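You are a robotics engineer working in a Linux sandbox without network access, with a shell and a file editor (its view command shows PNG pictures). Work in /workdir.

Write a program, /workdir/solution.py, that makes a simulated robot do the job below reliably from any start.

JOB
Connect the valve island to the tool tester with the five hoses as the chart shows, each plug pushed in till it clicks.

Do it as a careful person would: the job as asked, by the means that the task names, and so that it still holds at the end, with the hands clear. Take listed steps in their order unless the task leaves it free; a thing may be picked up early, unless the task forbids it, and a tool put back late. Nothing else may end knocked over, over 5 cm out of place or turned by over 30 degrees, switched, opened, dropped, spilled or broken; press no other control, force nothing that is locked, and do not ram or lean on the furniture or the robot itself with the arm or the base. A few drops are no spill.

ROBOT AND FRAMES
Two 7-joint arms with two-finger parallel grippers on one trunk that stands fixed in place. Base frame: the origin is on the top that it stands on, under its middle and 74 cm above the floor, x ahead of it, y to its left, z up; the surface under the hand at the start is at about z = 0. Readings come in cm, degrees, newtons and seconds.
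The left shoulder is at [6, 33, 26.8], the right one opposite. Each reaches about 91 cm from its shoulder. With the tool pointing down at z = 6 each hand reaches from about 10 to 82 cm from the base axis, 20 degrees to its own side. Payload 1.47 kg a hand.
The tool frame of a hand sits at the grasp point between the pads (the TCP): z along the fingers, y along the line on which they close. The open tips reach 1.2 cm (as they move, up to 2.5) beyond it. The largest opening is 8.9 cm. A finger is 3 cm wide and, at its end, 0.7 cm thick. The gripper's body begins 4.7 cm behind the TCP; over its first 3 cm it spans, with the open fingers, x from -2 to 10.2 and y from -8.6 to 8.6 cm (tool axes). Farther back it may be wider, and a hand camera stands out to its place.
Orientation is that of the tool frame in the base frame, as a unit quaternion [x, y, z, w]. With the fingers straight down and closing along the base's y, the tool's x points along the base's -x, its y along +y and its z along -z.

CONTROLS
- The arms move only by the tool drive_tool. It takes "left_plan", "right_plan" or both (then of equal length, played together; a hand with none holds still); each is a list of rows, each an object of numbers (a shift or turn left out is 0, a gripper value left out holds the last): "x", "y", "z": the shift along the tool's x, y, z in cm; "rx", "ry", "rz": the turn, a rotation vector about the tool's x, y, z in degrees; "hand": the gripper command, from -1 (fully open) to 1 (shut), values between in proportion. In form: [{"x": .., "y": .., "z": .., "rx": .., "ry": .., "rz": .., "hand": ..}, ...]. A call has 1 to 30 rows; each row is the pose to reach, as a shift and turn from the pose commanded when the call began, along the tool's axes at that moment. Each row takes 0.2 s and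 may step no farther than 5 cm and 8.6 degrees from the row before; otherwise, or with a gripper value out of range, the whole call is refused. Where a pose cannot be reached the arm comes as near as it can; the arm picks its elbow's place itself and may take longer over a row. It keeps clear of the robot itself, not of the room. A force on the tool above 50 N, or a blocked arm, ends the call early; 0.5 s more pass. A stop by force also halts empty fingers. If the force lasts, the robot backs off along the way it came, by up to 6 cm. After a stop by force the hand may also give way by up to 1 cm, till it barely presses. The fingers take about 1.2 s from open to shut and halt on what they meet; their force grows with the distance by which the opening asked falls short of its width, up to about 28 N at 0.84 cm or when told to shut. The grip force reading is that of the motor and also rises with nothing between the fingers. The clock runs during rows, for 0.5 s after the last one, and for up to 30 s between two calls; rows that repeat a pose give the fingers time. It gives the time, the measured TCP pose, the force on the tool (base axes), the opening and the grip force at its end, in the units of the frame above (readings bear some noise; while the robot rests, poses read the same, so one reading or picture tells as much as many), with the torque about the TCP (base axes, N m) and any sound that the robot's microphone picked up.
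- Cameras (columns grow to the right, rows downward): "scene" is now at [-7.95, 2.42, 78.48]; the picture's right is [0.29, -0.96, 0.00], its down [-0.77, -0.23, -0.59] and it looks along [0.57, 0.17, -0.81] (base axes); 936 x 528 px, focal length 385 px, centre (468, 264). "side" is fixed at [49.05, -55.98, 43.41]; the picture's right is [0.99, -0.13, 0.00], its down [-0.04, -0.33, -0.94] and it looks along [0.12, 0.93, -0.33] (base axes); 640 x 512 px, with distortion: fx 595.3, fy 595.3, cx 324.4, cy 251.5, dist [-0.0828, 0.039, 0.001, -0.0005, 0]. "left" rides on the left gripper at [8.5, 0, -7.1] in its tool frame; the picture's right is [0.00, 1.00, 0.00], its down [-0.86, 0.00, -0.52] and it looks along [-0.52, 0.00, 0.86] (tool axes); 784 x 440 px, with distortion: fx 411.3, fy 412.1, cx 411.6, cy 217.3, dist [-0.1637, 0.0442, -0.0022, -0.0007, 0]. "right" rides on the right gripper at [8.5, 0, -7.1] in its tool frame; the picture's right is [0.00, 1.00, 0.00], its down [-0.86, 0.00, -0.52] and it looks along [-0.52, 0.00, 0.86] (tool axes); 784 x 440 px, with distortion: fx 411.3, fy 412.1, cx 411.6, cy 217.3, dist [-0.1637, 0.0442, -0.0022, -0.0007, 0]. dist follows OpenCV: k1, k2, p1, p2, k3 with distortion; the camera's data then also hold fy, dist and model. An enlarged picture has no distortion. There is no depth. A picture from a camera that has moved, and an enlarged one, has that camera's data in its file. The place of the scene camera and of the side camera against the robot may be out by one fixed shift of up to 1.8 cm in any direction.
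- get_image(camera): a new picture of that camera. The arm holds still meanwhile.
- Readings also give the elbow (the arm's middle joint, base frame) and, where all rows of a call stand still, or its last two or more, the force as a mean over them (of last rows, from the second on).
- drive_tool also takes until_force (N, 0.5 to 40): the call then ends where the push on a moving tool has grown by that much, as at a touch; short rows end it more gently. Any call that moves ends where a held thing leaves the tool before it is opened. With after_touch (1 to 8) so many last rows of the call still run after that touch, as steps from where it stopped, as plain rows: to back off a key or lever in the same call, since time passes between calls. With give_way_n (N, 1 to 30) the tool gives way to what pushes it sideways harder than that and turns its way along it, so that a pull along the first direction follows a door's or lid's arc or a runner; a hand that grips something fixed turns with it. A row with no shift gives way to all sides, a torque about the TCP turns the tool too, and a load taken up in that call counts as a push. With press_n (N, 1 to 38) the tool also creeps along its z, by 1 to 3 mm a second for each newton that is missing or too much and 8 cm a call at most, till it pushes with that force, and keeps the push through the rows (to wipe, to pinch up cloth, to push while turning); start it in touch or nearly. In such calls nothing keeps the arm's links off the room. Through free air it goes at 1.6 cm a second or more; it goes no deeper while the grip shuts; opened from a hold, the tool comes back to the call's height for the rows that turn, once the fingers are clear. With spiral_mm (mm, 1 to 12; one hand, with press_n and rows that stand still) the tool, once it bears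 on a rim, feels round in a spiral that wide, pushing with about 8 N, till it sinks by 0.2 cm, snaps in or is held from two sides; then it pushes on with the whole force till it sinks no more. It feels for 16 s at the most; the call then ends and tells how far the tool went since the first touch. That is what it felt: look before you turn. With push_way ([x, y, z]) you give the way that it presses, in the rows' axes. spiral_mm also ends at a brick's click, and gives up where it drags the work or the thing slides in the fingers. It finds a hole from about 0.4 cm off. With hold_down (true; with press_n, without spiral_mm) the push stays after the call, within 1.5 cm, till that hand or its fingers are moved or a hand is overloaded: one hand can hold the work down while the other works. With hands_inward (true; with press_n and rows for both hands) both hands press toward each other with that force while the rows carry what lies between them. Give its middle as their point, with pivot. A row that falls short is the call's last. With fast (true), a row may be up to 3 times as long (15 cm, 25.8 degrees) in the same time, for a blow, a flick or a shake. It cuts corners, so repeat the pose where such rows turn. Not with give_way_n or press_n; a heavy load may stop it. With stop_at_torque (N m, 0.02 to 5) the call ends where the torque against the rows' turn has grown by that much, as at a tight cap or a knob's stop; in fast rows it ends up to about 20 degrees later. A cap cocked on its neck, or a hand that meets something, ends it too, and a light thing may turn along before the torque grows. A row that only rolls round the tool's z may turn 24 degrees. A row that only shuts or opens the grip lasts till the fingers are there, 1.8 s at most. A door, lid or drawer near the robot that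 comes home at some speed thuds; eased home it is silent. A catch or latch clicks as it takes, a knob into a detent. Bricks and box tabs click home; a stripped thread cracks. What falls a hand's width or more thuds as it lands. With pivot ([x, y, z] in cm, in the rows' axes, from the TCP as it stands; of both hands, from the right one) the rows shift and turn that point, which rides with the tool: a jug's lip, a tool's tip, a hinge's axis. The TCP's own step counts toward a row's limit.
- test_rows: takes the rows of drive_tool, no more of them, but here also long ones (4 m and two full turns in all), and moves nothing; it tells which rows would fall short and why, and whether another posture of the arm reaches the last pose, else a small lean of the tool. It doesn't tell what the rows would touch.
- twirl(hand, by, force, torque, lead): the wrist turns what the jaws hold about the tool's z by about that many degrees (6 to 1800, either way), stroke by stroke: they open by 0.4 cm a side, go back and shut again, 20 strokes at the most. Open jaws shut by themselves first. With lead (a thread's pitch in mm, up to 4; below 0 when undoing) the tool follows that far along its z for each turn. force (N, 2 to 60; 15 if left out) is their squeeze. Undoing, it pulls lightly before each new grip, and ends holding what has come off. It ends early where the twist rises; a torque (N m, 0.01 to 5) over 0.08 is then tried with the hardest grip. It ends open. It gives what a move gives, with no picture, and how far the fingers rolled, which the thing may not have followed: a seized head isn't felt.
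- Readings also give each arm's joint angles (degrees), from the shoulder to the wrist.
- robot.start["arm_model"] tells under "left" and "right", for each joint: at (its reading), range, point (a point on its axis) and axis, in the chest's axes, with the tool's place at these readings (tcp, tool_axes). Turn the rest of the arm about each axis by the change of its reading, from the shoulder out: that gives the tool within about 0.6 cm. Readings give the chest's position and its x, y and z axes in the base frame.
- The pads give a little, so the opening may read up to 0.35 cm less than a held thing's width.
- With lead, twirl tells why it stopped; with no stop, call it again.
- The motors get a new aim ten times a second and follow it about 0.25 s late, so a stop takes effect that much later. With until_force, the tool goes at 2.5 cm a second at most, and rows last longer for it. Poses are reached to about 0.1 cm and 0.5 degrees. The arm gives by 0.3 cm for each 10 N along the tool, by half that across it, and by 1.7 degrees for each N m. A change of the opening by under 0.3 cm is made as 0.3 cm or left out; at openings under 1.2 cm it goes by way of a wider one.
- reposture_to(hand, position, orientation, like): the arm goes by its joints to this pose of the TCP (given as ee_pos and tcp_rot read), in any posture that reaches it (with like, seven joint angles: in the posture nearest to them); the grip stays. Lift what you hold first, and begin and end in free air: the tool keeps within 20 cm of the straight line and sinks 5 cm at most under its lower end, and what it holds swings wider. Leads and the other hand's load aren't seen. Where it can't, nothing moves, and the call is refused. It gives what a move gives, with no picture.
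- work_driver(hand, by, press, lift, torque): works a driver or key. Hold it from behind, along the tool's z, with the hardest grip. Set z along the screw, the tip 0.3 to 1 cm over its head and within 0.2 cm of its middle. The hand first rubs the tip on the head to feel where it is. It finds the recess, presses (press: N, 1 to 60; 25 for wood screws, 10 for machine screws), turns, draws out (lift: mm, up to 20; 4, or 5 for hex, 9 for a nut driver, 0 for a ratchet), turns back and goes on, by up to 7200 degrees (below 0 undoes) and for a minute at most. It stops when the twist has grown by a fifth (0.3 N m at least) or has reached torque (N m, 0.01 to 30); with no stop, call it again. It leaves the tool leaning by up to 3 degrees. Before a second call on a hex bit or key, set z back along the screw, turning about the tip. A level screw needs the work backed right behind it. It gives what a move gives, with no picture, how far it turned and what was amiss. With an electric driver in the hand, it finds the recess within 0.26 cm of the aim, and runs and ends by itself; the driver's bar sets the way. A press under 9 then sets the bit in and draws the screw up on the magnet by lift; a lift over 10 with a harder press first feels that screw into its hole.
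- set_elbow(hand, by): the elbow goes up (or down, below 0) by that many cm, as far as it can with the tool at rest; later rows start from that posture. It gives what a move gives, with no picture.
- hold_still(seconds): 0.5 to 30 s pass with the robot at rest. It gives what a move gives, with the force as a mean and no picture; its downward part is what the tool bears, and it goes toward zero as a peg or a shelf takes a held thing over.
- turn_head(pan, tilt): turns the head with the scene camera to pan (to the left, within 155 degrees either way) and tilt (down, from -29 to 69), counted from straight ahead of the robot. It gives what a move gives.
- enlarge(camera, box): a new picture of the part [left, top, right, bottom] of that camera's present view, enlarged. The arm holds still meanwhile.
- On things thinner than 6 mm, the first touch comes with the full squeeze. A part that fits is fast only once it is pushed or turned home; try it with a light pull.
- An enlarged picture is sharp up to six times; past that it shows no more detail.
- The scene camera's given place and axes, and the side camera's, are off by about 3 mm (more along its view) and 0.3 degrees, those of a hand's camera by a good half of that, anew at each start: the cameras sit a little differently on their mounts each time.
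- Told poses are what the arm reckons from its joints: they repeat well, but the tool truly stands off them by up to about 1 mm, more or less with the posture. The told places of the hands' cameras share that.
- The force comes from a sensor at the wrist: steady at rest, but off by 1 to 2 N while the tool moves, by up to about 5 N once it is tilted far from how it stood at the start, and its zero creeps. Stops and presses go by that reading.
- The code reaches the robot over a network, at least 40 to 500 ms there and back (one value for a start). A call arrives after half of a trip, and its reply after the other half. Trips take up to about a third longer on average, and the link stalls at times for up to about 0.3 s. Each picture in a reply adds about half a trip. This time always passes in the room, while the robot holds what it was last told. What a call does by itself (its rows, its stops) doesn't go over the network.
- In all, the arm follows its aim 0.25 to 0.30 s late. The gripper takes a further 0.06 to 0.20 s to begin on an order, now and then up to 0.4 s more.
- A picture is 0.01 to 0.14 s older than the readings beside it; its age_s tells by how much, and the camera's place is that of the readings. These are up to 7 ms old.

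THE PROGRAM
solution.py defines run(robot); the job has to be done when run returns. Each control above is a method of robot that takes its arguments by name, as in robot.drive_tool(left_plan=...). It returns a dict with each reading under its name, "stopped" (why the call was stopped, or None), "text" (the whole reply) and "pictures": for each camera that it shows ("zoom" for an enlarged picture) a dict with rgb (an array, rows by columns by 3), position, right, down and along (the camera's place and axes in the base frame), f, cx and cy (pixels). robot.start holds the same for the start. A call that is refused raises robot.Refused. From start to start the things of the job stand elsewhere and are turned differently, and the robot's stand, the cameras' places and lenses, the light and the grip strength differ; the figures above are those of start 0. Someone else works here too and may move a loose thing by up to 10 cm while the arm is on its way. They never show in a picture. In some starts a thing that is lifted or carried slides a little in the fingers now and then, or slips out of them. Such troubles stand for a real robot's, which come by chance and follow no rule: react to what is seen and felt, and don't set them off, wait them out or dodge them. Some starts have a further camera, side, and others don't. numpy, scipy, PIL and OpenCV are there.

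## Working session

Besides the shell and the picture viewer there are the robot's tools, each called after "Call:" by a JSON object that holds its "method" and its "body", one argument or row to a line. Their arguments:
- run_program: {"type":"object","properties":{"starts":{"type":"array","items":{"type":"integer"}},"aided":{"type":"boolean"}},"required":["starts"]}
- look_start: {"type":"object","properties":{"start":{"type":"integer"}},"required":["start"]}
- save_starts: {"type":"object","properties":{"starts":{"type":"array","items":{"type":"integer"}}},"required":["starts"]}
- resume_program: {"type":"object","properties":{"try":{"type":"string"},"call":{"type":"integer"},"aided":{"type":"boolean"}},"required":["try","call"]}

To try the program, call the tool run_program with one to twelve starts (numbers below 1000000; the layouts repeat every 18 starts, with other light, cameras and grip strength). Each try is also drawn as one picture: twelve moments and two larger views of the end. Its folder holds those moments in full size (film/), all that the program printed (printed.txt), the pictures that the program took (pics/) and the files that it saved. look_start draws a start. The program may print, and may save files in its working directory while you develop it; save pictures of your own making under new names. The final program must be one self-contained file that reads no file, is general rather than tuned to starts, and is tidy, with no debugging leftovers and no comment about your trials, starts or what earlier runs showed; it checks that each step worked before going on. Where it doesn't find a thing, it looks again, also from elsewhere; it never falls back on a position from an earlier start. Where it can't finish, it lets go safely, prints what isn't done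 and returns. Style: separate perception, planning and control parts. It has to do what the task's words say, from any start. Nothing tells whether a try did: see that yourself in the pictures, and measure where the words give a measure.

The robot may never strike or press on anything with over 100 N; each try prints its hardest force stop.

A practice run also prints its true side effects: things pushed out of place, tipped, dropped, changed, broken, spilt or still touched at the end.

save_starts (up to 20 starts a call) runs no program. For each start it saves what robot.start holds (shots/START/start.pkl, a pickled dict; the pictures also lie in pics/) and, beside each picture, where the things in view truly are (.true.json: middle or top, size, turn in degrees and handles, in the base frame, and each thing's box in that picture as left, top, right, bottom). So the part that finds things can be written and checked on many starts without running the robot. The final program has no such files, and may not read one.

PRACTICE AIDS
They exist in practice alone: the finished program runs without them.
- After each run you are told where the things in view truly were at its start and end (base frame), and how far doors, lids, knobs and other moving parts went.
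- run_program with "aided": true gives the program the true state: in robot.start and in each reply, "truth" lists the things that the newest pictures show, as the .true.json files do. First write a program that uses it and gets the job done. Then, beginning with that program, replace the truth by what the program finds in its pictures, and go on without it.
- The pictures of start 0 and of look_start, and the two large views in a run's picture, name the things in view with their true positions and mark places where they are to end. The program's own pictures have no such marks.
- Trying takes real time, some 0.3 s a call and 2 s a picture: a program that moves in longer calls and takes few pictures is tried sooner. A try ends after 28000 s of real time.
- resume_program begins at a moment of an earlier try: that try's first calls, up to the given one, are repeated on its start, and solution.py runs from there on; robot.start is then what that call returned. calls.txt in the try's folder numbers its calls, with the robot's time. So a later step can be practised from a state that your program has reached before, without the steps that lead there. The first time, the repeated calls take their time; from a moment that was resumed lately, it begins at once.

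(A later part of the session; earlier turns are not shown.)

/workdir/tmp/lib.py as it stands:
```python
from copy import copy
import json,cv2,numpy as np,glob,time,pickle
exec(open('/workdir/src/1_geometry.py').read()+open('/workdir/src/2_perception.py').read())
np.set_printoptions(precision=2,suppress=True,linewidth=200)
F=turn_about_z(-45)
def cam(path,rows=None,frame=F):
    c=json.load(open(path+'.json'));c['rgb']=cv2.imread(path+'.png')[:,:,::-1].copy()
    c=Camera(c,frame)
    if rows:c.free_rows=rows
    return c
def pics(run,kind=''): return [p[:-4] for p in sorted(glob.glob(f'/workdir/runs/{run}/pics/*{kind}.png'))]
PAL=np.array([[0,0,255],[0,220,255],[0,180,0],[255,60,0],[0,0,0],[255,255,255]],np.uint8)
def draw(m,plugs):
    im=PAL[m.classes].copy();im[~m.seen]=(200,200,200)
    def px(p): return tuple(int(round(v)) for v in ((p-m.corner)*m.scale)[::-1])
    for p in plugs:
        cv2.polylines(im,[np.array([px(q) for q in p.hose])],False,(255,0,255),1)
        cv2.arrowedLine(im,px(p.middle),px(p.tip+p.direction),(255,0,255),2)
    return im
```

```bash
cd /workdir; cat tmp/g.sh; cat src/9_dev.py; for s in 2 15 17; do echo == $s; tmp/g.sh 019_start$s | cut -c1-150 | sed 's/ ht .* pu / pu /' | uniq -c | grep -v "^ *[0-9]* *$" | head -90; done
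```

```text
#!/bin/bash
for r in "$@"; do echo "== $r"; grep -E '^##|^   (SETB|lanes|again|held|pushed|edges|port)|REFUS|Error' runs/$r/log.txt | cut -c1-140 | sed -E 's/(\.[0-9]{2})[0-9]{6,}/\1/g; s/np.float64//g; s/^   port ([0-9]) .*/   port\1/; s/^   again/   ag/; s/^   held tip/   ht/; s/^   pushed/   pu/; s/\[ +/[/g; s/ +\]/]/g; s/([0-9.]) +/\1 /g' | awk '/^   (ag|ht|pu)/{printf "%s",substr($0,3);next}{printf "\n%s",$0}' | awk '/^   port/{p=$1;next}{print p" "$0;p=""}'; echo; done


# ---- development harness ----
import time as _t, pickle as _pk
np.set_printoptions(precision=2, suppress=True, linewidth=220)
_log = open('log.txt', 'w')
def LOG(*a):
    print(*a, file=_log, flush=True)
class _Spy:
    def __init__(s, r):
        s._r = r; s.start = r.start; s.Refused = r.Refused; s.n = 0; s.job = None
    def __getattr__(s, name):
        f = getattr(s._r, name)
        def g(**kw):
            import sys
            who = []; fr = sys._getframe(1)
            while fr and len(who) < 4: who.append(fr.f_code.co_name); fr = fr.f_back
            who = '<'.join(w for w in who if w not in ('drive', 'reposture'))
            try: r = f(**kw)
            except s.Refused as e:
                s.n += 1; LOG(s.n, 'REFUSED', name, who, e); raise
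            s.n += 1
            for t in r.get('truth') or []:
                if 'chart' in str(t.get('name', t)): LOG('   CHART', {k: v for k, v in t.items() if k not in ('name', 'box', 'corners')})
            if 'left_ee_pos' in r and name not in ('get_image', 'enlarge'):
                F = turn_about_z(-45); R = F.T @ Rotation.from_quat(r['left_tcp_rot']).as_matrix()
                std = ('time', 'chest', 'head ', 'left_', 'right_', 'left joints', 'right joints')
                LOG(s.n, r['time'], who, 'p', np.array(r['left_ee_pos']) @ F, 'h%.0f' % heading_of(R[:, 0]), 'F', np.array(r.get('left_mean force', r['left_wrist_force'])) @ F,
                    'w', r['left_width'], 'q', [int(v) for v in r['left_joint angles']] if name == 'reposture_to' or 'follow' in who else '', *[l for l in r['text'].split('\n') if not l.startswith(std)])
            else: LOG(s.n, name, who)
            return r
        return g
def _wrap(owner, name, show):
    get = (lambda: owner[name]) if isinstance(owner, dict) else (lambda: getattr(owner, name))
    f = get()
    def g(*a, **k):
        r = f(*a, **k); show(r, *a); return r
    if isinstance(owner, dict): owner[name] = g
    else: setattr(owner, name, g)
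_PAL = np.array([[0,0,255],[0,220,255],[0,180,0],[255,60,0],[0,0,0],[255,255,255]], np.uint8)
def _show_plugs(r, m, colour, *a):
    LOG('   plugs', COLOURS[colour], [(p.middle.round(2).tolist(), round(heading_of(p.direction)), len(p.hose), round(p.covered, 1)) for p in r])
_wrap(TableMap, 'plugs', _show_plugs)
_wrap(globals(), 'find_port_row', lambda r, *a: LOG('   row', None if r is None else r[[0, 4]].ravel()))
_wrap(globals(), 'refine_port_row', lambda r, *a: LOG('   fine', None if r is None else r[[0, 4]].ravel()))
_wrap(globals(), 'read_chart', lambda r, *a: LOG('   chart', list(r)))
_wrap(globals(), 'match_chart', lambda r, l, ports: LOG('   wiring', r and {COLOURS[c]: [ports.index(p) for p in v] for c, v in r.items()}))
_wrap(globals(), 'held_tip', lambda r, *a: LOG('   held tip', r))
def _pre(owner, name, show):
    f = getattr(owner, name)
    def g(*a, **k):
        show(*a); return f(*a, **k)
    setattr(owner, name, g)
_pre(Job, 'take', lambda j, g: LOG('## take', COLOURS[g.plug.colour], g.spot, 'r%.1f h%.0f o%.1f roll%.0f' % (g.reach, g.heading, g.opening, g.roll)))
_wrap(Job, 'look_again', lambda g, j, g0: LOG('   again', g.spot - g0.spot, 'dh %.1f' % (g.heading - g0.heading)))
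_pre(Job, 'connect', lambda j, t, g, p, *a: LOG('   port', j.bench.ports.index(p), p.place))
_wrap(Job, 'connect', lambda r, j, *a: LOG('   aim', j.aim_error))
_pre(Job, 'see_tip', lambda j, t: LOG('   tip', t))
_wrap(globals(), 'push_home', lambda r, a, t, h: LOG('   pushed', bool(r[0]), '%.2f' % r[1], a.pose.apply(t) - h))
_wrap(globals(), 'plan_lanes', lambda r, *a: LOG('   lanes', {COLOURS[c]: round(float(v), 1) for c, v in r.items()}))
_init = Setback.__init__
def _sb(self, *a): _init(self, *a); LOG('   SETBACK', *a)
Setback.__init__ = _sb
_run = run
def run(robot):
    try: _run(_Spy(robot))
    except Exception:
        import traceback; LOG(traceback.format_exc()); print('CRASH', traceback.format_exc()[-150:])
_wrap(globals(), 'table_edges', lambda r, *a: LOG('   edges', r))
_pre(Job, 'shift', lambda j, g: LOG('## shift', np.array(g.shift), g.turn))
_wrap(Job, 'inspect', lambda r, *a: LOG('## gaps', [round(float(v), 2) for v in r.values()]))
_pre(Job, 'reseat', lambda j, p, g: LOG('## reseat', j.bench.ports.index(p), g))
_pre(Job, 'retrieve', lambda j, *a: LOG('## retrieve'))
_wrap(globals(), 'mount_error', lambda r, *a: LOG('## mount', r))
== 2
      1 == 019_start2
      1  ## mount [0.03 0.03 -0.14]
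      1     edges ((35.04), (86.60))
      1     lanes {'blue': 10.3, 'green': 14.6, 'yellow': 18.9, 'black': 23.2, 'red': 27.5}
      1  ## take green [15.02 36.22] r17.9 h99 o1.7 roll0 ag [-0.15 -0.19] dh 2.0
      1  ## take blue [10.8 33.22] r13.1 h100 o1.7 roll0 ag [-0.17 -0.21] dh -0.6
      1  ## take yellow [24.3 40.33] r17.9 h93 o1.7 roll0 ag [-0.07 -0.18] dh 0.5
      1  ## take red [31.41 49.92] r17.8 h95 o1.7 roll0 ag [-0.04 -0.16] dh 1.4
      1 port7 ## take black [21.69 52.68] r3.5 h-92 o2.5 roll0 ag [-0.22 0.09] dh -1.0 pu True 1.01 [-1.51 0.03 -0.07]
      1  ## take yellow [22.3 29.67] r17.9 h95 o1.7 roll0 ag [-0.09 -0.19] dh -0.4
      1  ## shift [5. 4.] 0.0
      1  ## take black [22.31 40.67] r12.2 h106 o1.7 roll0 ag [0.13 -0.14] dh -0.4
      1 port4 ## take black [29.28 36.1] r3.5 h99 o2.5 roll0 ag [-0.02 -0.08] dh 0.0 pu True 0.94 [-1.34 0.01 0.04]
      1  ## shift [-6. -2.] 0.0
      1  ## take green [17.52 29.13] r9.9 h88 o1.7 roll0 ag [-0.04 -0.16] dh -0.5
      1 port5 ## take green [11.56 33.6] r3.5 h-87 o2.5 roll0 ag [-0.14 0.14] dh 0.0 pu True 1.14 [-1.34 -0.04 -0.09]
      1  ## shift [-3. 3.] 0.0
      1  ## take green [23.49 46.52] r25.1 h115 o1.7 roll0 ag [0.1 -0.15] dh 2.3
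      1  ## shift [7. 3.] 0.0
      1  ## take green [23.44 45.59] r23.5 h105 o1.7 roll0 ag [0.14 -0.15] dh 3.3
      2     SETBACK a move fell short
      1  ## shift [2.83 -7.48] 0.0
      1  ## take red [26.25 19.54] r24.3 h111 o1.7 roll0 ag [0. -0.2] dh -0.1
      1  ## shift [1. 11.] 0.0
      1  ## take green [27.8 36.48] r9.9 h81 o1.7 roll0 ag [-0.11 -0.17] dh 0.0
      1     SETBACK the green hose's free end is out of sight
      1  ## retrieve
      1  ## shift [-13.01 -14.75] -55.99
      1  ## take green [32.32 58.17] r29.1 h-19 o1.7 roll0 ag [-0.33 -0.28] dh -0.9
      1 port1 ## take green [28.98 28.3] r3.5 h96 o2.5 roll0 ag [-0.02 -0.08] dh 0.0 pu True 1.15 [-1.35 0.03 -0.16]
      1 port6 ## take blue [16.01 37.24] r3.5 h-94 o2.5 roll0 ag [-0.18 0.14] dh 0.0 pu True 1.03 [-1.31 -0.01 -0.]
      1  ## shift [-4. 0.] 0.0
      1  ## take blue [23.12 49.8] r25.1 h111 o1.7 roll0 ag [0.08 -0.16] dh 1.7
      1  ## shift [-5. -1.] 0.0
      1  ## take blue [23.2 49.21] r24.3 h107 o1.7 roll0 ag [0.07 -0.16] dh 0.9
      1  ## shift [0.45 -7.99] 0.0
      1  ## take red [27.19 22.35] r14.7 h93 o1.7 roll0 ag [-0.05 -0.18] dh -0.5
      1  ## shift [10. 5.] 0.0
      1  ## take blue [23.15 49.17] r24.3 h106 o1.7 roll0 ag [0.13 -0.13] dh 1.5
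      1 port0 ## take blue [32.8 33.67] r3.5 h86 o2.5 roll0 ag [-0.03 -0.01] dh 0.0 pu True 1.06 [-1.27 0.05 0.12]
      1 port9 ## take yellow [23.29 36.38] r3.5 h-92 o2.5 roll0 ag [-0.14 0.11] dh -1.0 pu True 1.06 [-1.37 0.03 0.07]
      1 port3 ## take yellow [29.39 43.61] r3.5 h92 o2.5 roll0 ag [-0.09 -0.04] dh -1.0 pu True 0.95 [-1.22 0. 0.03]
     12     SETBACK no plug can be freed
== 15
      1 == 019_start15
      1  ## mount [0.05 0.07 -0.17]
      1     edges ((35.19), (91.84))
      1     lanes {'green': 10.3, 'yellow': 14.6, 'blue': 19.0, 'red': 23.3, 'black': 27.7}
      1  ## take red [22.57 35.08] r7.5 h83 o1.7 roll0 ag [-0.22 -0.18] dh -0.2
      1  ## take yellow [12.21 37.46] r9.1 h85 o1.7 roll0 ag [-0.53 -2.52] dh -1.4
      1  ## take blue [20.42 49.63] r13.0 h99 o1.7 roll0 ag [-0.2 -0.2] dh 0.1
      1  ## take black [27.4 47.34] r20.3 h99 o1.7 roll0 ag [-0.2 -0.15] dh -0.3
      1  ## shift [6.73 -2.] 0.0
      1  ## take green [13.06 62.] r23.5 h79 o1.7 roll0 ag [-0.29 -0.14] dh -2.0
      1  ## take green [13.73 41.28] r8.2 h64 o1.7 roll0 ag [-0.3 -0.07] dh 0.1
      1 port7 ## take black [26.82 38.72] r3.5 h-88 o2.5 roll0 ag [-0.14 0.13] dh 0.0 pu True 0.96 [-1.4 0.04 -0.02]
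      1     SETBACK the black hose's free end is out of sight
      1  ## retrieve
      1  ## shift [-13.44 -18.54] -62.25
      1  ## take black [32.68 74.13] r29.1 h-13 o1.7 roll0 ag [-0.22 -0.28] dh 8.7
      1     SETBACK the black hose's free end is out of sight
      1  ## retrieve
      1  ## shift [-7.87 -3.69] -17.74
      1  ## take black [33.13 50.68] r41.9 h-57 o1.7 roll0 ag [-0.11 0.12] dh 0.1
      1 port4 ## take black [26.8 39.59] r3.5 h98 o2.5 roll0
      1     SETBACK the black hose doesn't lie as it did
      1 port4 ## take black [26.8 39.59] r3.5 h98 o2.5 roll0
      1     SETBACK the black hose doesn't lie as it did
      1  ## shift [1. 3.] 0.0
      1  ## take black [26.04 44.38] r8.2 h100 o1.7 roll0 ag [-0.11 -0.21] dh -0.7
      1 port4 ## take black [27.85 41.93] r3.5 h90 o2.5 roll0 ag [-0.14 -0.21] dh 0.0 pu True 1.06 [-1.43 -0.05 -0.03]
      1 port6 ## take blue [23.4 38.48] r3.5 h-85 o2.5 roll0 ag [-0.11 0.17] dh 0.0 pu True 0.96 [-1.35 0.01 0.02]
      1 port0 ## take blue [28.41 37.03] r3.5 h89 o2.5 roll0 ag [-0.17 -0.11] dh 0.0 pu True 1.15 [-1.44 0.02 -0.06]
      1  ## shift [1.13 -6.91] 0.0
      1  ## take yellow [18.58 14.47] r33.0 h99 o1.7 roll0 ag [-0.33 -0.22] dh 0.4
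      1 port5 ## take green [15.3 42.03] r3.5 h-83 o2.5 roll0 ag [-0.08 -0.08] dh 0.0 pu True 0.98 [-1.15 -0.01 0.01]
      1  ## shift [-4. 0.] 0.0
      1  ## take green [20.04 41.99] r15.5 h90 o1.7 roll0 ag [-0.06 -0.18] dh 0.3
      1 port1 ## take green [15.72 30.82] r3.5 h73 o2.5 roll0 ag [-0.17 -0.06] dh -1.0 pu False 0.47 [-0.94 0.03 0.06]
      1  ## gaps [0.5]
      1  ## reseat 1 0.5 pu True 0.53 [-1.15 -0.02 0.01]
      1 port9 ## take yellow [18.81 37.19] r3.5 h-89 o2.5 roll0 ag [-0.14 0.12] dh -1.0 pu True 1.01 [-1.26 0.05 0.04]
      1 port3 ## take yellow [27.27 47.67] r3.5 h87 o2.5 roll0 ag [-0.07 -0.15] dh 0.0 pu True 1.02 [-1.43 -0.03 -0.01]
     12     SETBACK no plug can be freed
== 17
      1 == 019_start17
      1  ## mount [0.07 0.07 -0.27]
      1     edges ((35.25), (91.94))
      1     lanes {'green': 10.4, 'blue': 14.7, 'yellow': 19.1, 'black': 23.4, 'red': 27.8}
      1  ## take red [27.72 42.55] r12.2 h98 o1.7 roll0 ag [-0.12 -0.2] dh -0.3
      1  ## take black [24.55 51.02] r12.2 h97 o1.7 roll0 ag [-0.11 -0.18] dh 0.2
      1  ## take blue [19.36 38.61] r12.2 h105 o1.7 roll0 ag [-0.19 -0.24] dh -0.5
      1  ## take yellow [13.89 50.49] r21.1 h85 o1.7 roll0 ag [-0.21 -0.19] dh 1.4
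      1  ## take green [12.87 44.03] r10.7 h101 o1.7 roll6 ag [-0.2 -0.21] dh 0.6
      1 port8 ## take red [28.58 38.7] r3.5 h-88 o2.5 roll0 ag [-0.11 0.16] dh 0.0 pu True 1.06 [-1.33 -0.03 0.01]
      1 port2 ## take red [28.72 44.4] r3.5 h92 o2.5 roll0 ag [0.02 -0.25] dh 0.0 pu True 0.94 [-1.47 -0.04 -0.07]
      1 port5 ## take green [16.53 39.58] r3.5 h-83 o2.5 roll0 ag [-0.1 0.39] dh 0.0 pu True 1.06 [-1.3 0.05 0.09]
      1  ## shift [4. 13.] 0.0
      1  ## take green [16.66 37.37] r10.7 h73 o1.7 roll0 ag [-0.14 -0.16] dh 0.4
      1  ## shift [-1. 5.] 0.0
      1  ## take green [23.48 45.79] r10.7 h61 o1.7 roll0 ag [-0.17 -0.12] dh -0.2
      1  ## shift [-4. 7.] 0.0
      1  ## take green [23.65 45.03] r9.1 h55 o1.7 roll0 ag [-0.13 -0.16] dh -0.6
      1  ## shift [-1. 11.] 0.0
      1  ## take green [23.16 45.45] r12.3 h71 o1.7 roll0 ag [-0.12 -0.14] dh -0.0
      1  ## shift [-3. 2.] 0.0
      1  ## take green [25.28 45.54] r8.2 h54 o1.7 roll0 ag [-0.17 -0.14] dh -0.8
      1  ## shift [-1. 5.] 0.0
      1  ## take green [24.56 45.1] r9.9 h63 o1.7 roll0 ag [-0.15 -0.14] dh -0.7
      1  ## shift [-4. 7.] 0.0
      1  ## take green [24.73 44.52] r9.1 h60 o1.7 roll0 ag [-0.16 -0.15] dh -1.0
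      1  ## shift [-1. 11.] 0.0
      1  ## take green [24.33 44.9] r12.3 h79 o1.7 roll0 ag [-0.12 -0.14] dh -0.1
      1  ## shift [-3. 2.] 0.0
      1  ## take green [27. 45.9] r8.2 h61 o1.7 roll0 ag [-0.18 -0.12] dh -0.9
      1  ## shift [-1. 5.] 0.0
      1  ## take green [26.02 44.64] r9.1 h65 o1.7 roll0 ag [-0.13 -0.17] dh -0.9
      1  ## shift [-4. 7.] 0.0
      1  ## take green [26.6 44.4] r8.2 h64 o1.7 roll0 ag [-0.13 -0.16] dh -0.8
      1  ## shift [-1. 11.] 0.0
      1  ## take green [25.99 44.34] r12.2 h85 o1.7 roll0 ag [-0.06 -0.18] dh -0.5
      1  ## shift [-3. 2.] 0.0
      1  ## take green [27.69 43.99] r8.2 h68 o1.7 roll0 ag [-0.14 -0.17] dh -0.4
      1  ## shift [-1. 5.] 0.0
      1  ## take green [26.75 42.84] r9.1 h75 o1.7 roll0 ag [-0.11 -0.19] dh -0.5
      1  ## shift [-4. 7.] 0.0
      1  ## take green [27.39 43.41] r8.2 h71 o1.7 roll0 ag [-0.11 -0.18] dh -0.8
      1  ## shift [-1. 11.] 0.0
      1  ## take green [26.9 43.11] r10.7 h84 o1.7 roll0 ag [-0.06 -0.19] dh -0.3
      1  ## shift [-4. 0.] 0.0
      1  ## take green [29.08 44.34] r8.3 h71 o1.7 roll0 ag [-0.1 -0.17] dh -1.1
      1  ## shift [-5. -1.] 0.0
      1  ## take green [27.3 42.26] r9.0 h80 o1.7 roll0 ag [-0.11 -0.19] dh -0.4
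      1 port1 ## take green [21.38 35.68] r3.5 h71 o2.5 roll0 ag [-0.17 -0.18] dh 0.0 pu True 1.21 [-1.43 -0.07 -0.1]
      1 port6 ## take blue [12.65 38.49] r3.5 h-73 o2.5 roll0 ag [-0.06 0.3] dh -1.0 pu True 1.14 [-1.28 0.06 -0.06]
      1  ## shift [-2. 3.] 0.0
      1  ## take blue [25.27 40.72] r8.2 h81 o1.7 roll0 ag [-0.07 -0.18] dh 0.7
      1 port0 ## take blue [21.93 39.03] r3.5 h66 o2.5 roll0 ag [-0.13 -0.17] dh -1.0 pu True 1.05 [-1.32 -0.08 -0.07]
      8     SETBACK no plug can be freed
      1  ## shift [1.63 -6.81] 0.0
      1  ## take yellow [22.56 16.35] r25.0 h103 o1.7 roll0
      1     SETBACK the yellow hose doesn't lie as it did
      3     SETBACK no plug can be freed
```

```bash
cd /workdir && cat tmp/sv.py; python3 tmp/sv.py 019_start2 0 24 4 500; cp tmp/s.jpg tmp/s2.jpg; python3 tmp/sv.py 019_start15 0 24 4 500; cp tmp/s.jpg tmp/s15.jpg
```

```text
# sheet of survey pictures of a run: sv.py run [from] [to] [cols] [width]
import sys
exec(open('/workdir/tmp/lib.py').read())
sys.path.insert(0,'/workdir/tmp');from sheet import sheet
fs=[p+'.png' for p in pics(sys.argv[1],'left') if json.load(open(p+'.json'))['position'][2]>47 and int(p[-9:-5].strip('/'))>20]
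print(len(fs))
a=[int(v) for v in sys.argv[2:]]+[0,99,3,520][len(sys.argv)-2:]
fs=fs[a[0]:a[1]]
sheet([cv2.imread(f)[:330] for f in fs],'/workdir/tmp/s.jpg',a[2],a[3],labels=[f[-12:-9] for f in fs])
30
27
```

View /workdir/tmp/s2.jpg

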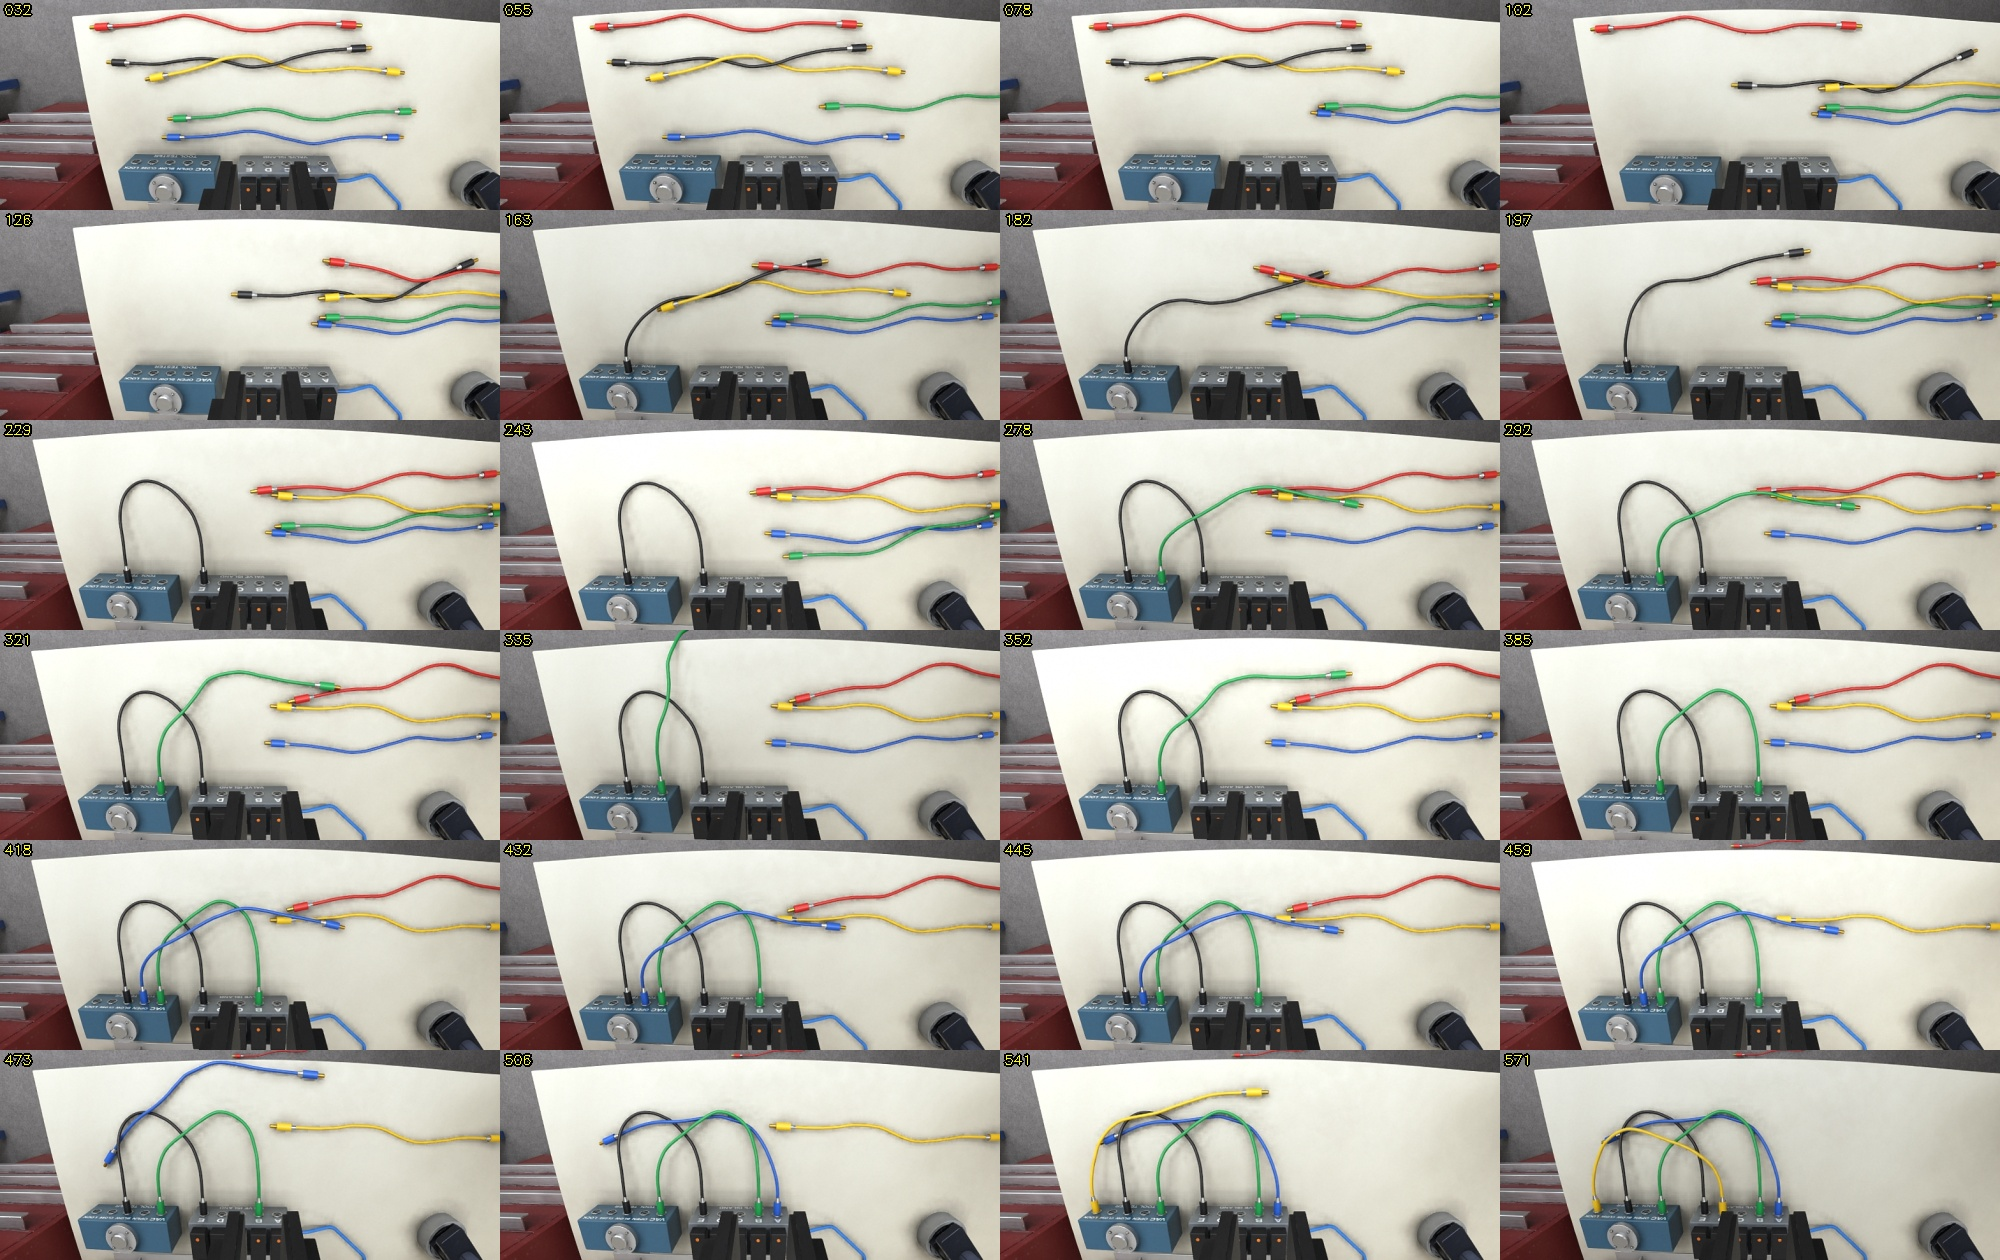

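View /workdir/tmp/s15.jpg

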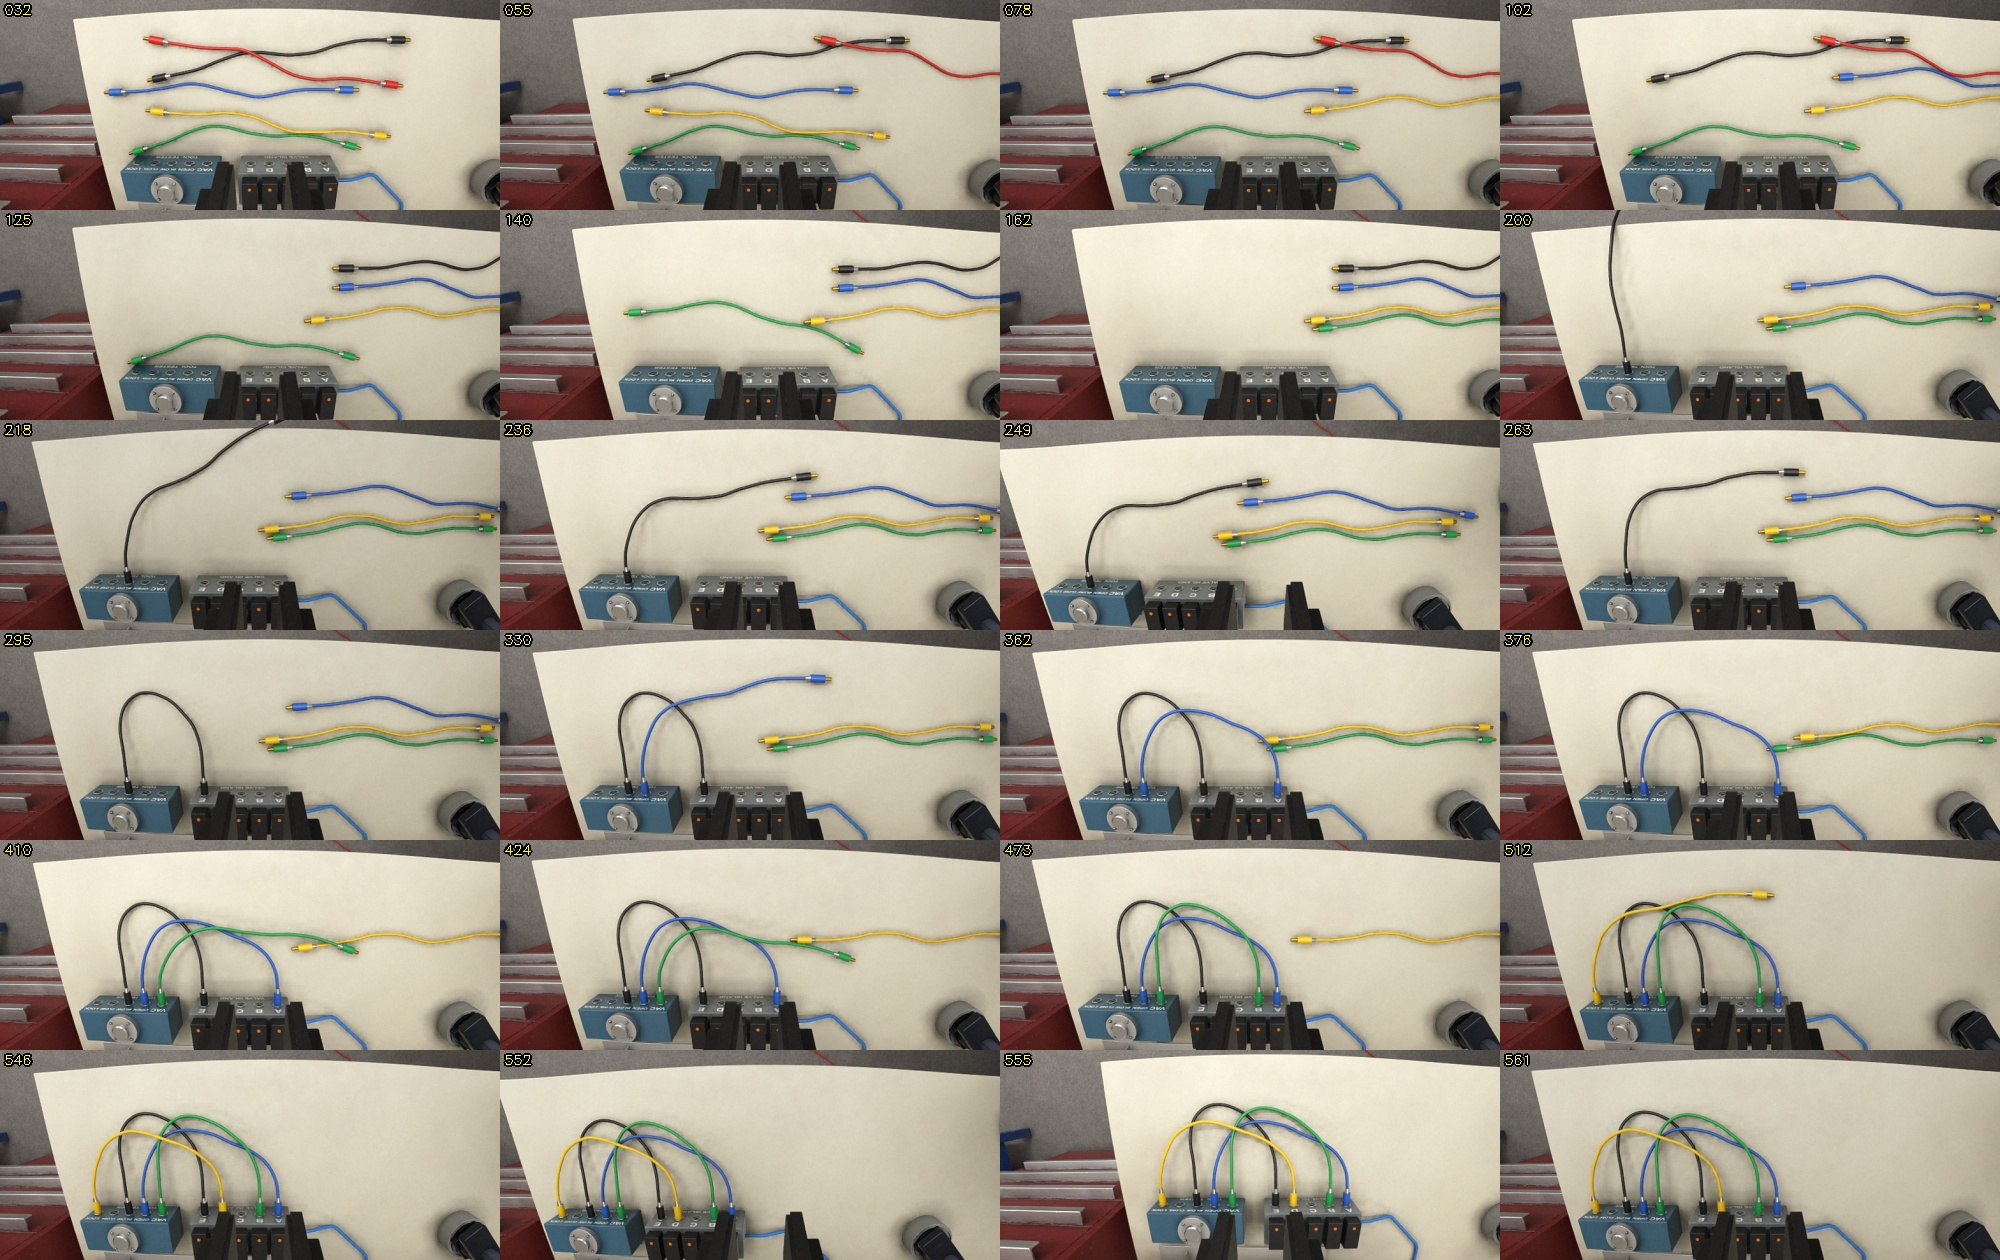

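```bash
cd /workdir && python3 tmp/sv.py 019_start17 0 36 5 400; cp tmp/s.jpg tmp/s17.jpg; cat src/4_control.py
```

```text
37
# ----------------------------------------------------------------------------------------------
# Control: the arm
# ----------------------------------------------------------------------------------------------

CRAMPED_Y = 25.0            # nearer than this, the robot's own body may be in the arm's way


class Setback(Exception):
    """A step didn't work out; the job goes on from a new look."""


class Arm:
    """One arm with its hand and its camera, commanded in the bench frame."""

    def __init__(self, robot, side, frame):
        self.robot, self.side, self.frame = robot, side, frame
        self.reply = robot.start
        self.model = ArmModel(robot.start["arm_model"][side], np.array(robot.start["chest position"]))
        self.head = np.array(robot.start["pictures"]["scene"]["position"], float)
        self.picture, self.picture_pose = robot.start["pictures"][side], self.pose
        self.mount_error = np.zeros(3)

    def reading(self, name):
        return np.array(self.reply[f"{self.side}_{name}"], float)

    @property
    def pose(self):
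        axes = Rotation.from_quat(self.reading("tcp_rot")).as_matrix()
        return Pose(self.reading("ee_pos") @ self.frame, self.frame.T @ axes)

    @property
    def force(self):
        steady = f"{self.side}_mean force" in self.reply
        return self.reading("mean force" if steady else "wrist_force") @ self.frame

    @property
    def width(self):
        return float(self.reading("width"))

    @property
    def holds_something(self):
        return 0.2 < self.width < 1.62

    @property
    def heard_click(self):
        return any(line.startswith("heard") and ("snap" in line or "click" in line)
                   for line in self.reply["text"].splitlines())

    def in_base(self, pose):
        return Pose(self.frame @ pose.position, self.frame @ pose.axes)

    def posture(self, pose):
        return plan_posture(self.model, self.in_base(pose), self.head)

    def drive(self, steps, opening=None, **options):
        """One call of rows, each a shift and a turn in the bench frame; tells why it stopped."""
        axes = self.pose.axes
        rows = [dict(zip(("x", "y", "z", "rx", "ry", "rz"), map(float, np.r_[shift @ axes, turn @ axes])))
                for shift, turn in steps]
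        if opening is not None:
            rows[0]["hand"] = float(np.clip(1 - 2 * opening / FULL_OPENING, -1, 1))
        self.reply = self.robot.drive_tool(**{f"{self.side}_plan": rows}, **options)
        return self.reply["stopped"]

    def nudge(self, shift, step=1.0, **options):
        """Shift the tool from its commanded pose, which also holds under a load."""
        count = max(1, int(np.ceil(np.linalg.norm(shift) / step)))
        return self.drive([(np.asarray(shift, float) * (i + 1) / count, np.zeros(3)) for i in range(count)], **options)

    def grip(self, opening):
        self.nudge(np.zeros(3), opening=opening)

    def follow(self, *poses, step=3.0, opening=None):
        """Take the unloaded tool through some poses in straight lines."""
        path = waypoints(self.pose, poses, step, 7.5)
        for first in range(0, len(path), 30):
            start = self.pose
            stopped = self.drive([(pose.position - start.position,
                                   Rotation.from_matrix(pose.axes @ start.axes.T).as_rotvec(degrees=True))
                                  for pose in path[first:first + 30]], opening)
            if stopped:
                raise Setback(f"a move was stopped: {stopped}")
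        if np.linalg.norm(self.pose.position - path[-1].position) > 1.0:
            raise Setback("a move fell short")

    def reposture(self, pose, joints):
        """Go by the joints to a pose of the base frame."""
        self.reply = self.robot.reposture_to(
            hand=self.side, position=pose.position.tolist(), like=joints.tolist(),
            orientation=Rotation.from_matrix(pose.axes).as_quat().tolist())

    def travel(self, pose):
        """Go through free air to a pose, with the elbow away from the chart if the joints can take it there."""
        joints = self.posture(pose)
        if joints is None:
            raise Setback("a pose is out of reach")
        heights = [self.model.chain(step)[2].position[2] for step in np.linspace(self.reading("joint angles"), joints, 9)]
        if min(heights) < min(heights[0], heights[-1], 10.0) - 2.0:
            return self.follow(pose)
        try:
            self.reposture(self.in_base(pose), joints)
        except self.robot.Refused:
            self.follow(pose)
        if self.reply["stopped"]:
            raise Setback(f"a move was stopped: {self.reply['stopped']}")

    def glide(self, *poses):
        """Go low over the table in short planned moves; near the robot the arm's own choice of posture jams it."""
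        for pose in waypoints(self.pose, poses, 7.0, 25.0):
            self.travel(pose)

    def rise(self, height, opening=None):
        """Lift the tool to that height, if it is lower: straight up, or away from the robot if that is in the way."""
        pose = self.pose
        if pose.position[2] < height - 0.5 or opening is not None:
            goal = pose.shifted(UP * max(height - pose.position[2], 0))
            try:
                self.follow(goal, opening=opening)
            except Setback:
                self.follow(goal.shifted([2.0, max(CRAMPED_Y - pose.position[1], 0), 0.0]))

    def look(self, past_fingers=False):
        """A picture from the hand camera; its free view ends where the fingers begin, unless told."""
        self.picture = self.robot.get_image(camera=self.side)["pictures"][self.side]
        self.picture_pose = self.pose
        camera = Camera(self.picture, self.frame, self.pose.axes @ self.mount_error)
        if not past_fingers:
            finger_end = FINGER_END - 1.3 * (self.width / FULL_OPENING) ** 3
            camera.free_rows = camera.project(self.pose.apply([FINGER_HALF_WIDTH + 0.2, 0, finger_end + 0.1]))[1]
        return camera

    def zoom(self, points):
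        """An enlarged picture of some points."""
        in_tool = (np.asarray(points) - self.pose.position) @ self.pose.axes
        camera = Camera(self.picture, self.frame)
        pixels, size = camera.project(self.picture_pose.apply(in_tool)), np.array(camera.rgb.shape[1::-1])
        half = np.clip((np.ptp(pixels, axis=0) / size).max(), 1 / 6, 0.95) * size / 2
        middle = np.clip((pixels.min(axis=0) + pixels.max(axis=0)) / 2, half, size - half)
        box = [int(value) for value in np.r_[middle - half, middle + half]]
        picture = self.robot.enlarge(camera=self.side, box=box)["pictures"]["zoom"]
        return Camera(picture, self.frame, self.pose.axes @ self.mount_error)


# ----------------------------------------------------------------------------------------------
# Control: taking, laying down and pushing in
# ----------------------------------------------------------------------------------------------

ARM_GIVE = 0.03             # cm for each newton along the fingers
PUSH_LIMIT = 33.0


def touch_down(arm, pose):
    """Bring the fingers down on the table at a pose, and ease off; tells the TCP's height at the touch."""
    arm.follow(pose.backed(1.6), step=2.5)
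    free = arm.force[2]
    arm.nudge(2.1 * pose.axes[:, 2], step=0.25, until_force=4.0)
    height = arm.pose.position[2]
    arm.nudge(UP * (0.12 + ARM_GIVE * max(arm.force[2] - free, 0)))
    if height > pose.position[2] + 0.25:
        raise Setback("the fingers came down on something")
    return height


def close_on(arm, grasp):
    """Shut the fingers; a rolled hand follows its lower finger down."""
    sink = abs(np.sin(np.radians(grasp.roll))) * ((grasp.opening - grasp.width) / 2 + 0.2)
    arm.nudge(-sink * UP, opening=0.0)
    check_hold(arm, grasp)


def check_hold(arm, grasp):
    least, most = (1.2, 1.62) if grasp.on_plug else (0.35, 0.635)
    if not least < arm.width < most:
        raise Setback(f"the fingers read {arm.width:.2f} cm")


def lay_down(arm, height, opening):
    """Lower the tool toward that height, or till it touches, and let go."""
    if arm.pose.position[2] > height:
        arm.nudge(UP * (height - arm.pose.position[2]), until_force=5.0)
    arm.grip(opening)


def push_home(arm, tip, hole, entered=False):
    """Push the held plug at a hole, yielding sideways. Tells whether it clicked, and how far it sank."""
    free, clicked, touch = arm.force, False, None
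    step = np.array([-0.6, 0.0, 0.0])
    for _ in range(26):
        arm.nudge(step, step=0.25)
        load = arm.force - free
        depth = hole[0] - arm.pose.apply(tip)[0]
        if touch is None and load[0] > 2.5:
            touch = depth
        sunk = 0.0 if touch is None else depth - touch
        clicked = arm.heard_click
        on_face = not entered and load[0] > 12.0 and sunk < 0.25 and depth < 0.8
        if clicked or on_face or load[0] > PUSH_LIMIT or depth > 2.6 or arm.reply["stopped"]:
            break
        advance = 0.15 if np.linalg.norm(load[1:]) > 4.0 else 0.3
        step = np.array([-advance, 0.015 * load[1], 0.015 * load[2] - (0.15 * advance if load[0] > 2.5 else 0)])
    unload(arm, free)
    return clicked and holds_fast(arm, free), sunk


def unload(arm, free):
    """Give way till the tool bears no more than it did in free air."""
    for _ in range(4):
        load = arm.force - free
        if np.linalg.norm(load) < 2.5:
            break
        arm.nudge(load * (0.052, 0.02, 0.02) + UP * 0.008 * load[0], step=0.5)


def holds_fast(arm, free):
    """Try a seated plug with a light pull."""
    seat = arm.pose.position[0]
    pull = np.array([0.33 + 0.065 * np.clip(arm.force[0] - free[0], -2.0, 4.0), 0.0, 0.0])
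    arm.nudge(pull)
    fast = free[0] - arm.force[0] > 2.0 and arm.pose.position[0] - seat < 0.25
    arm.nudge([-0.3, 0, 0])
    return fast
```

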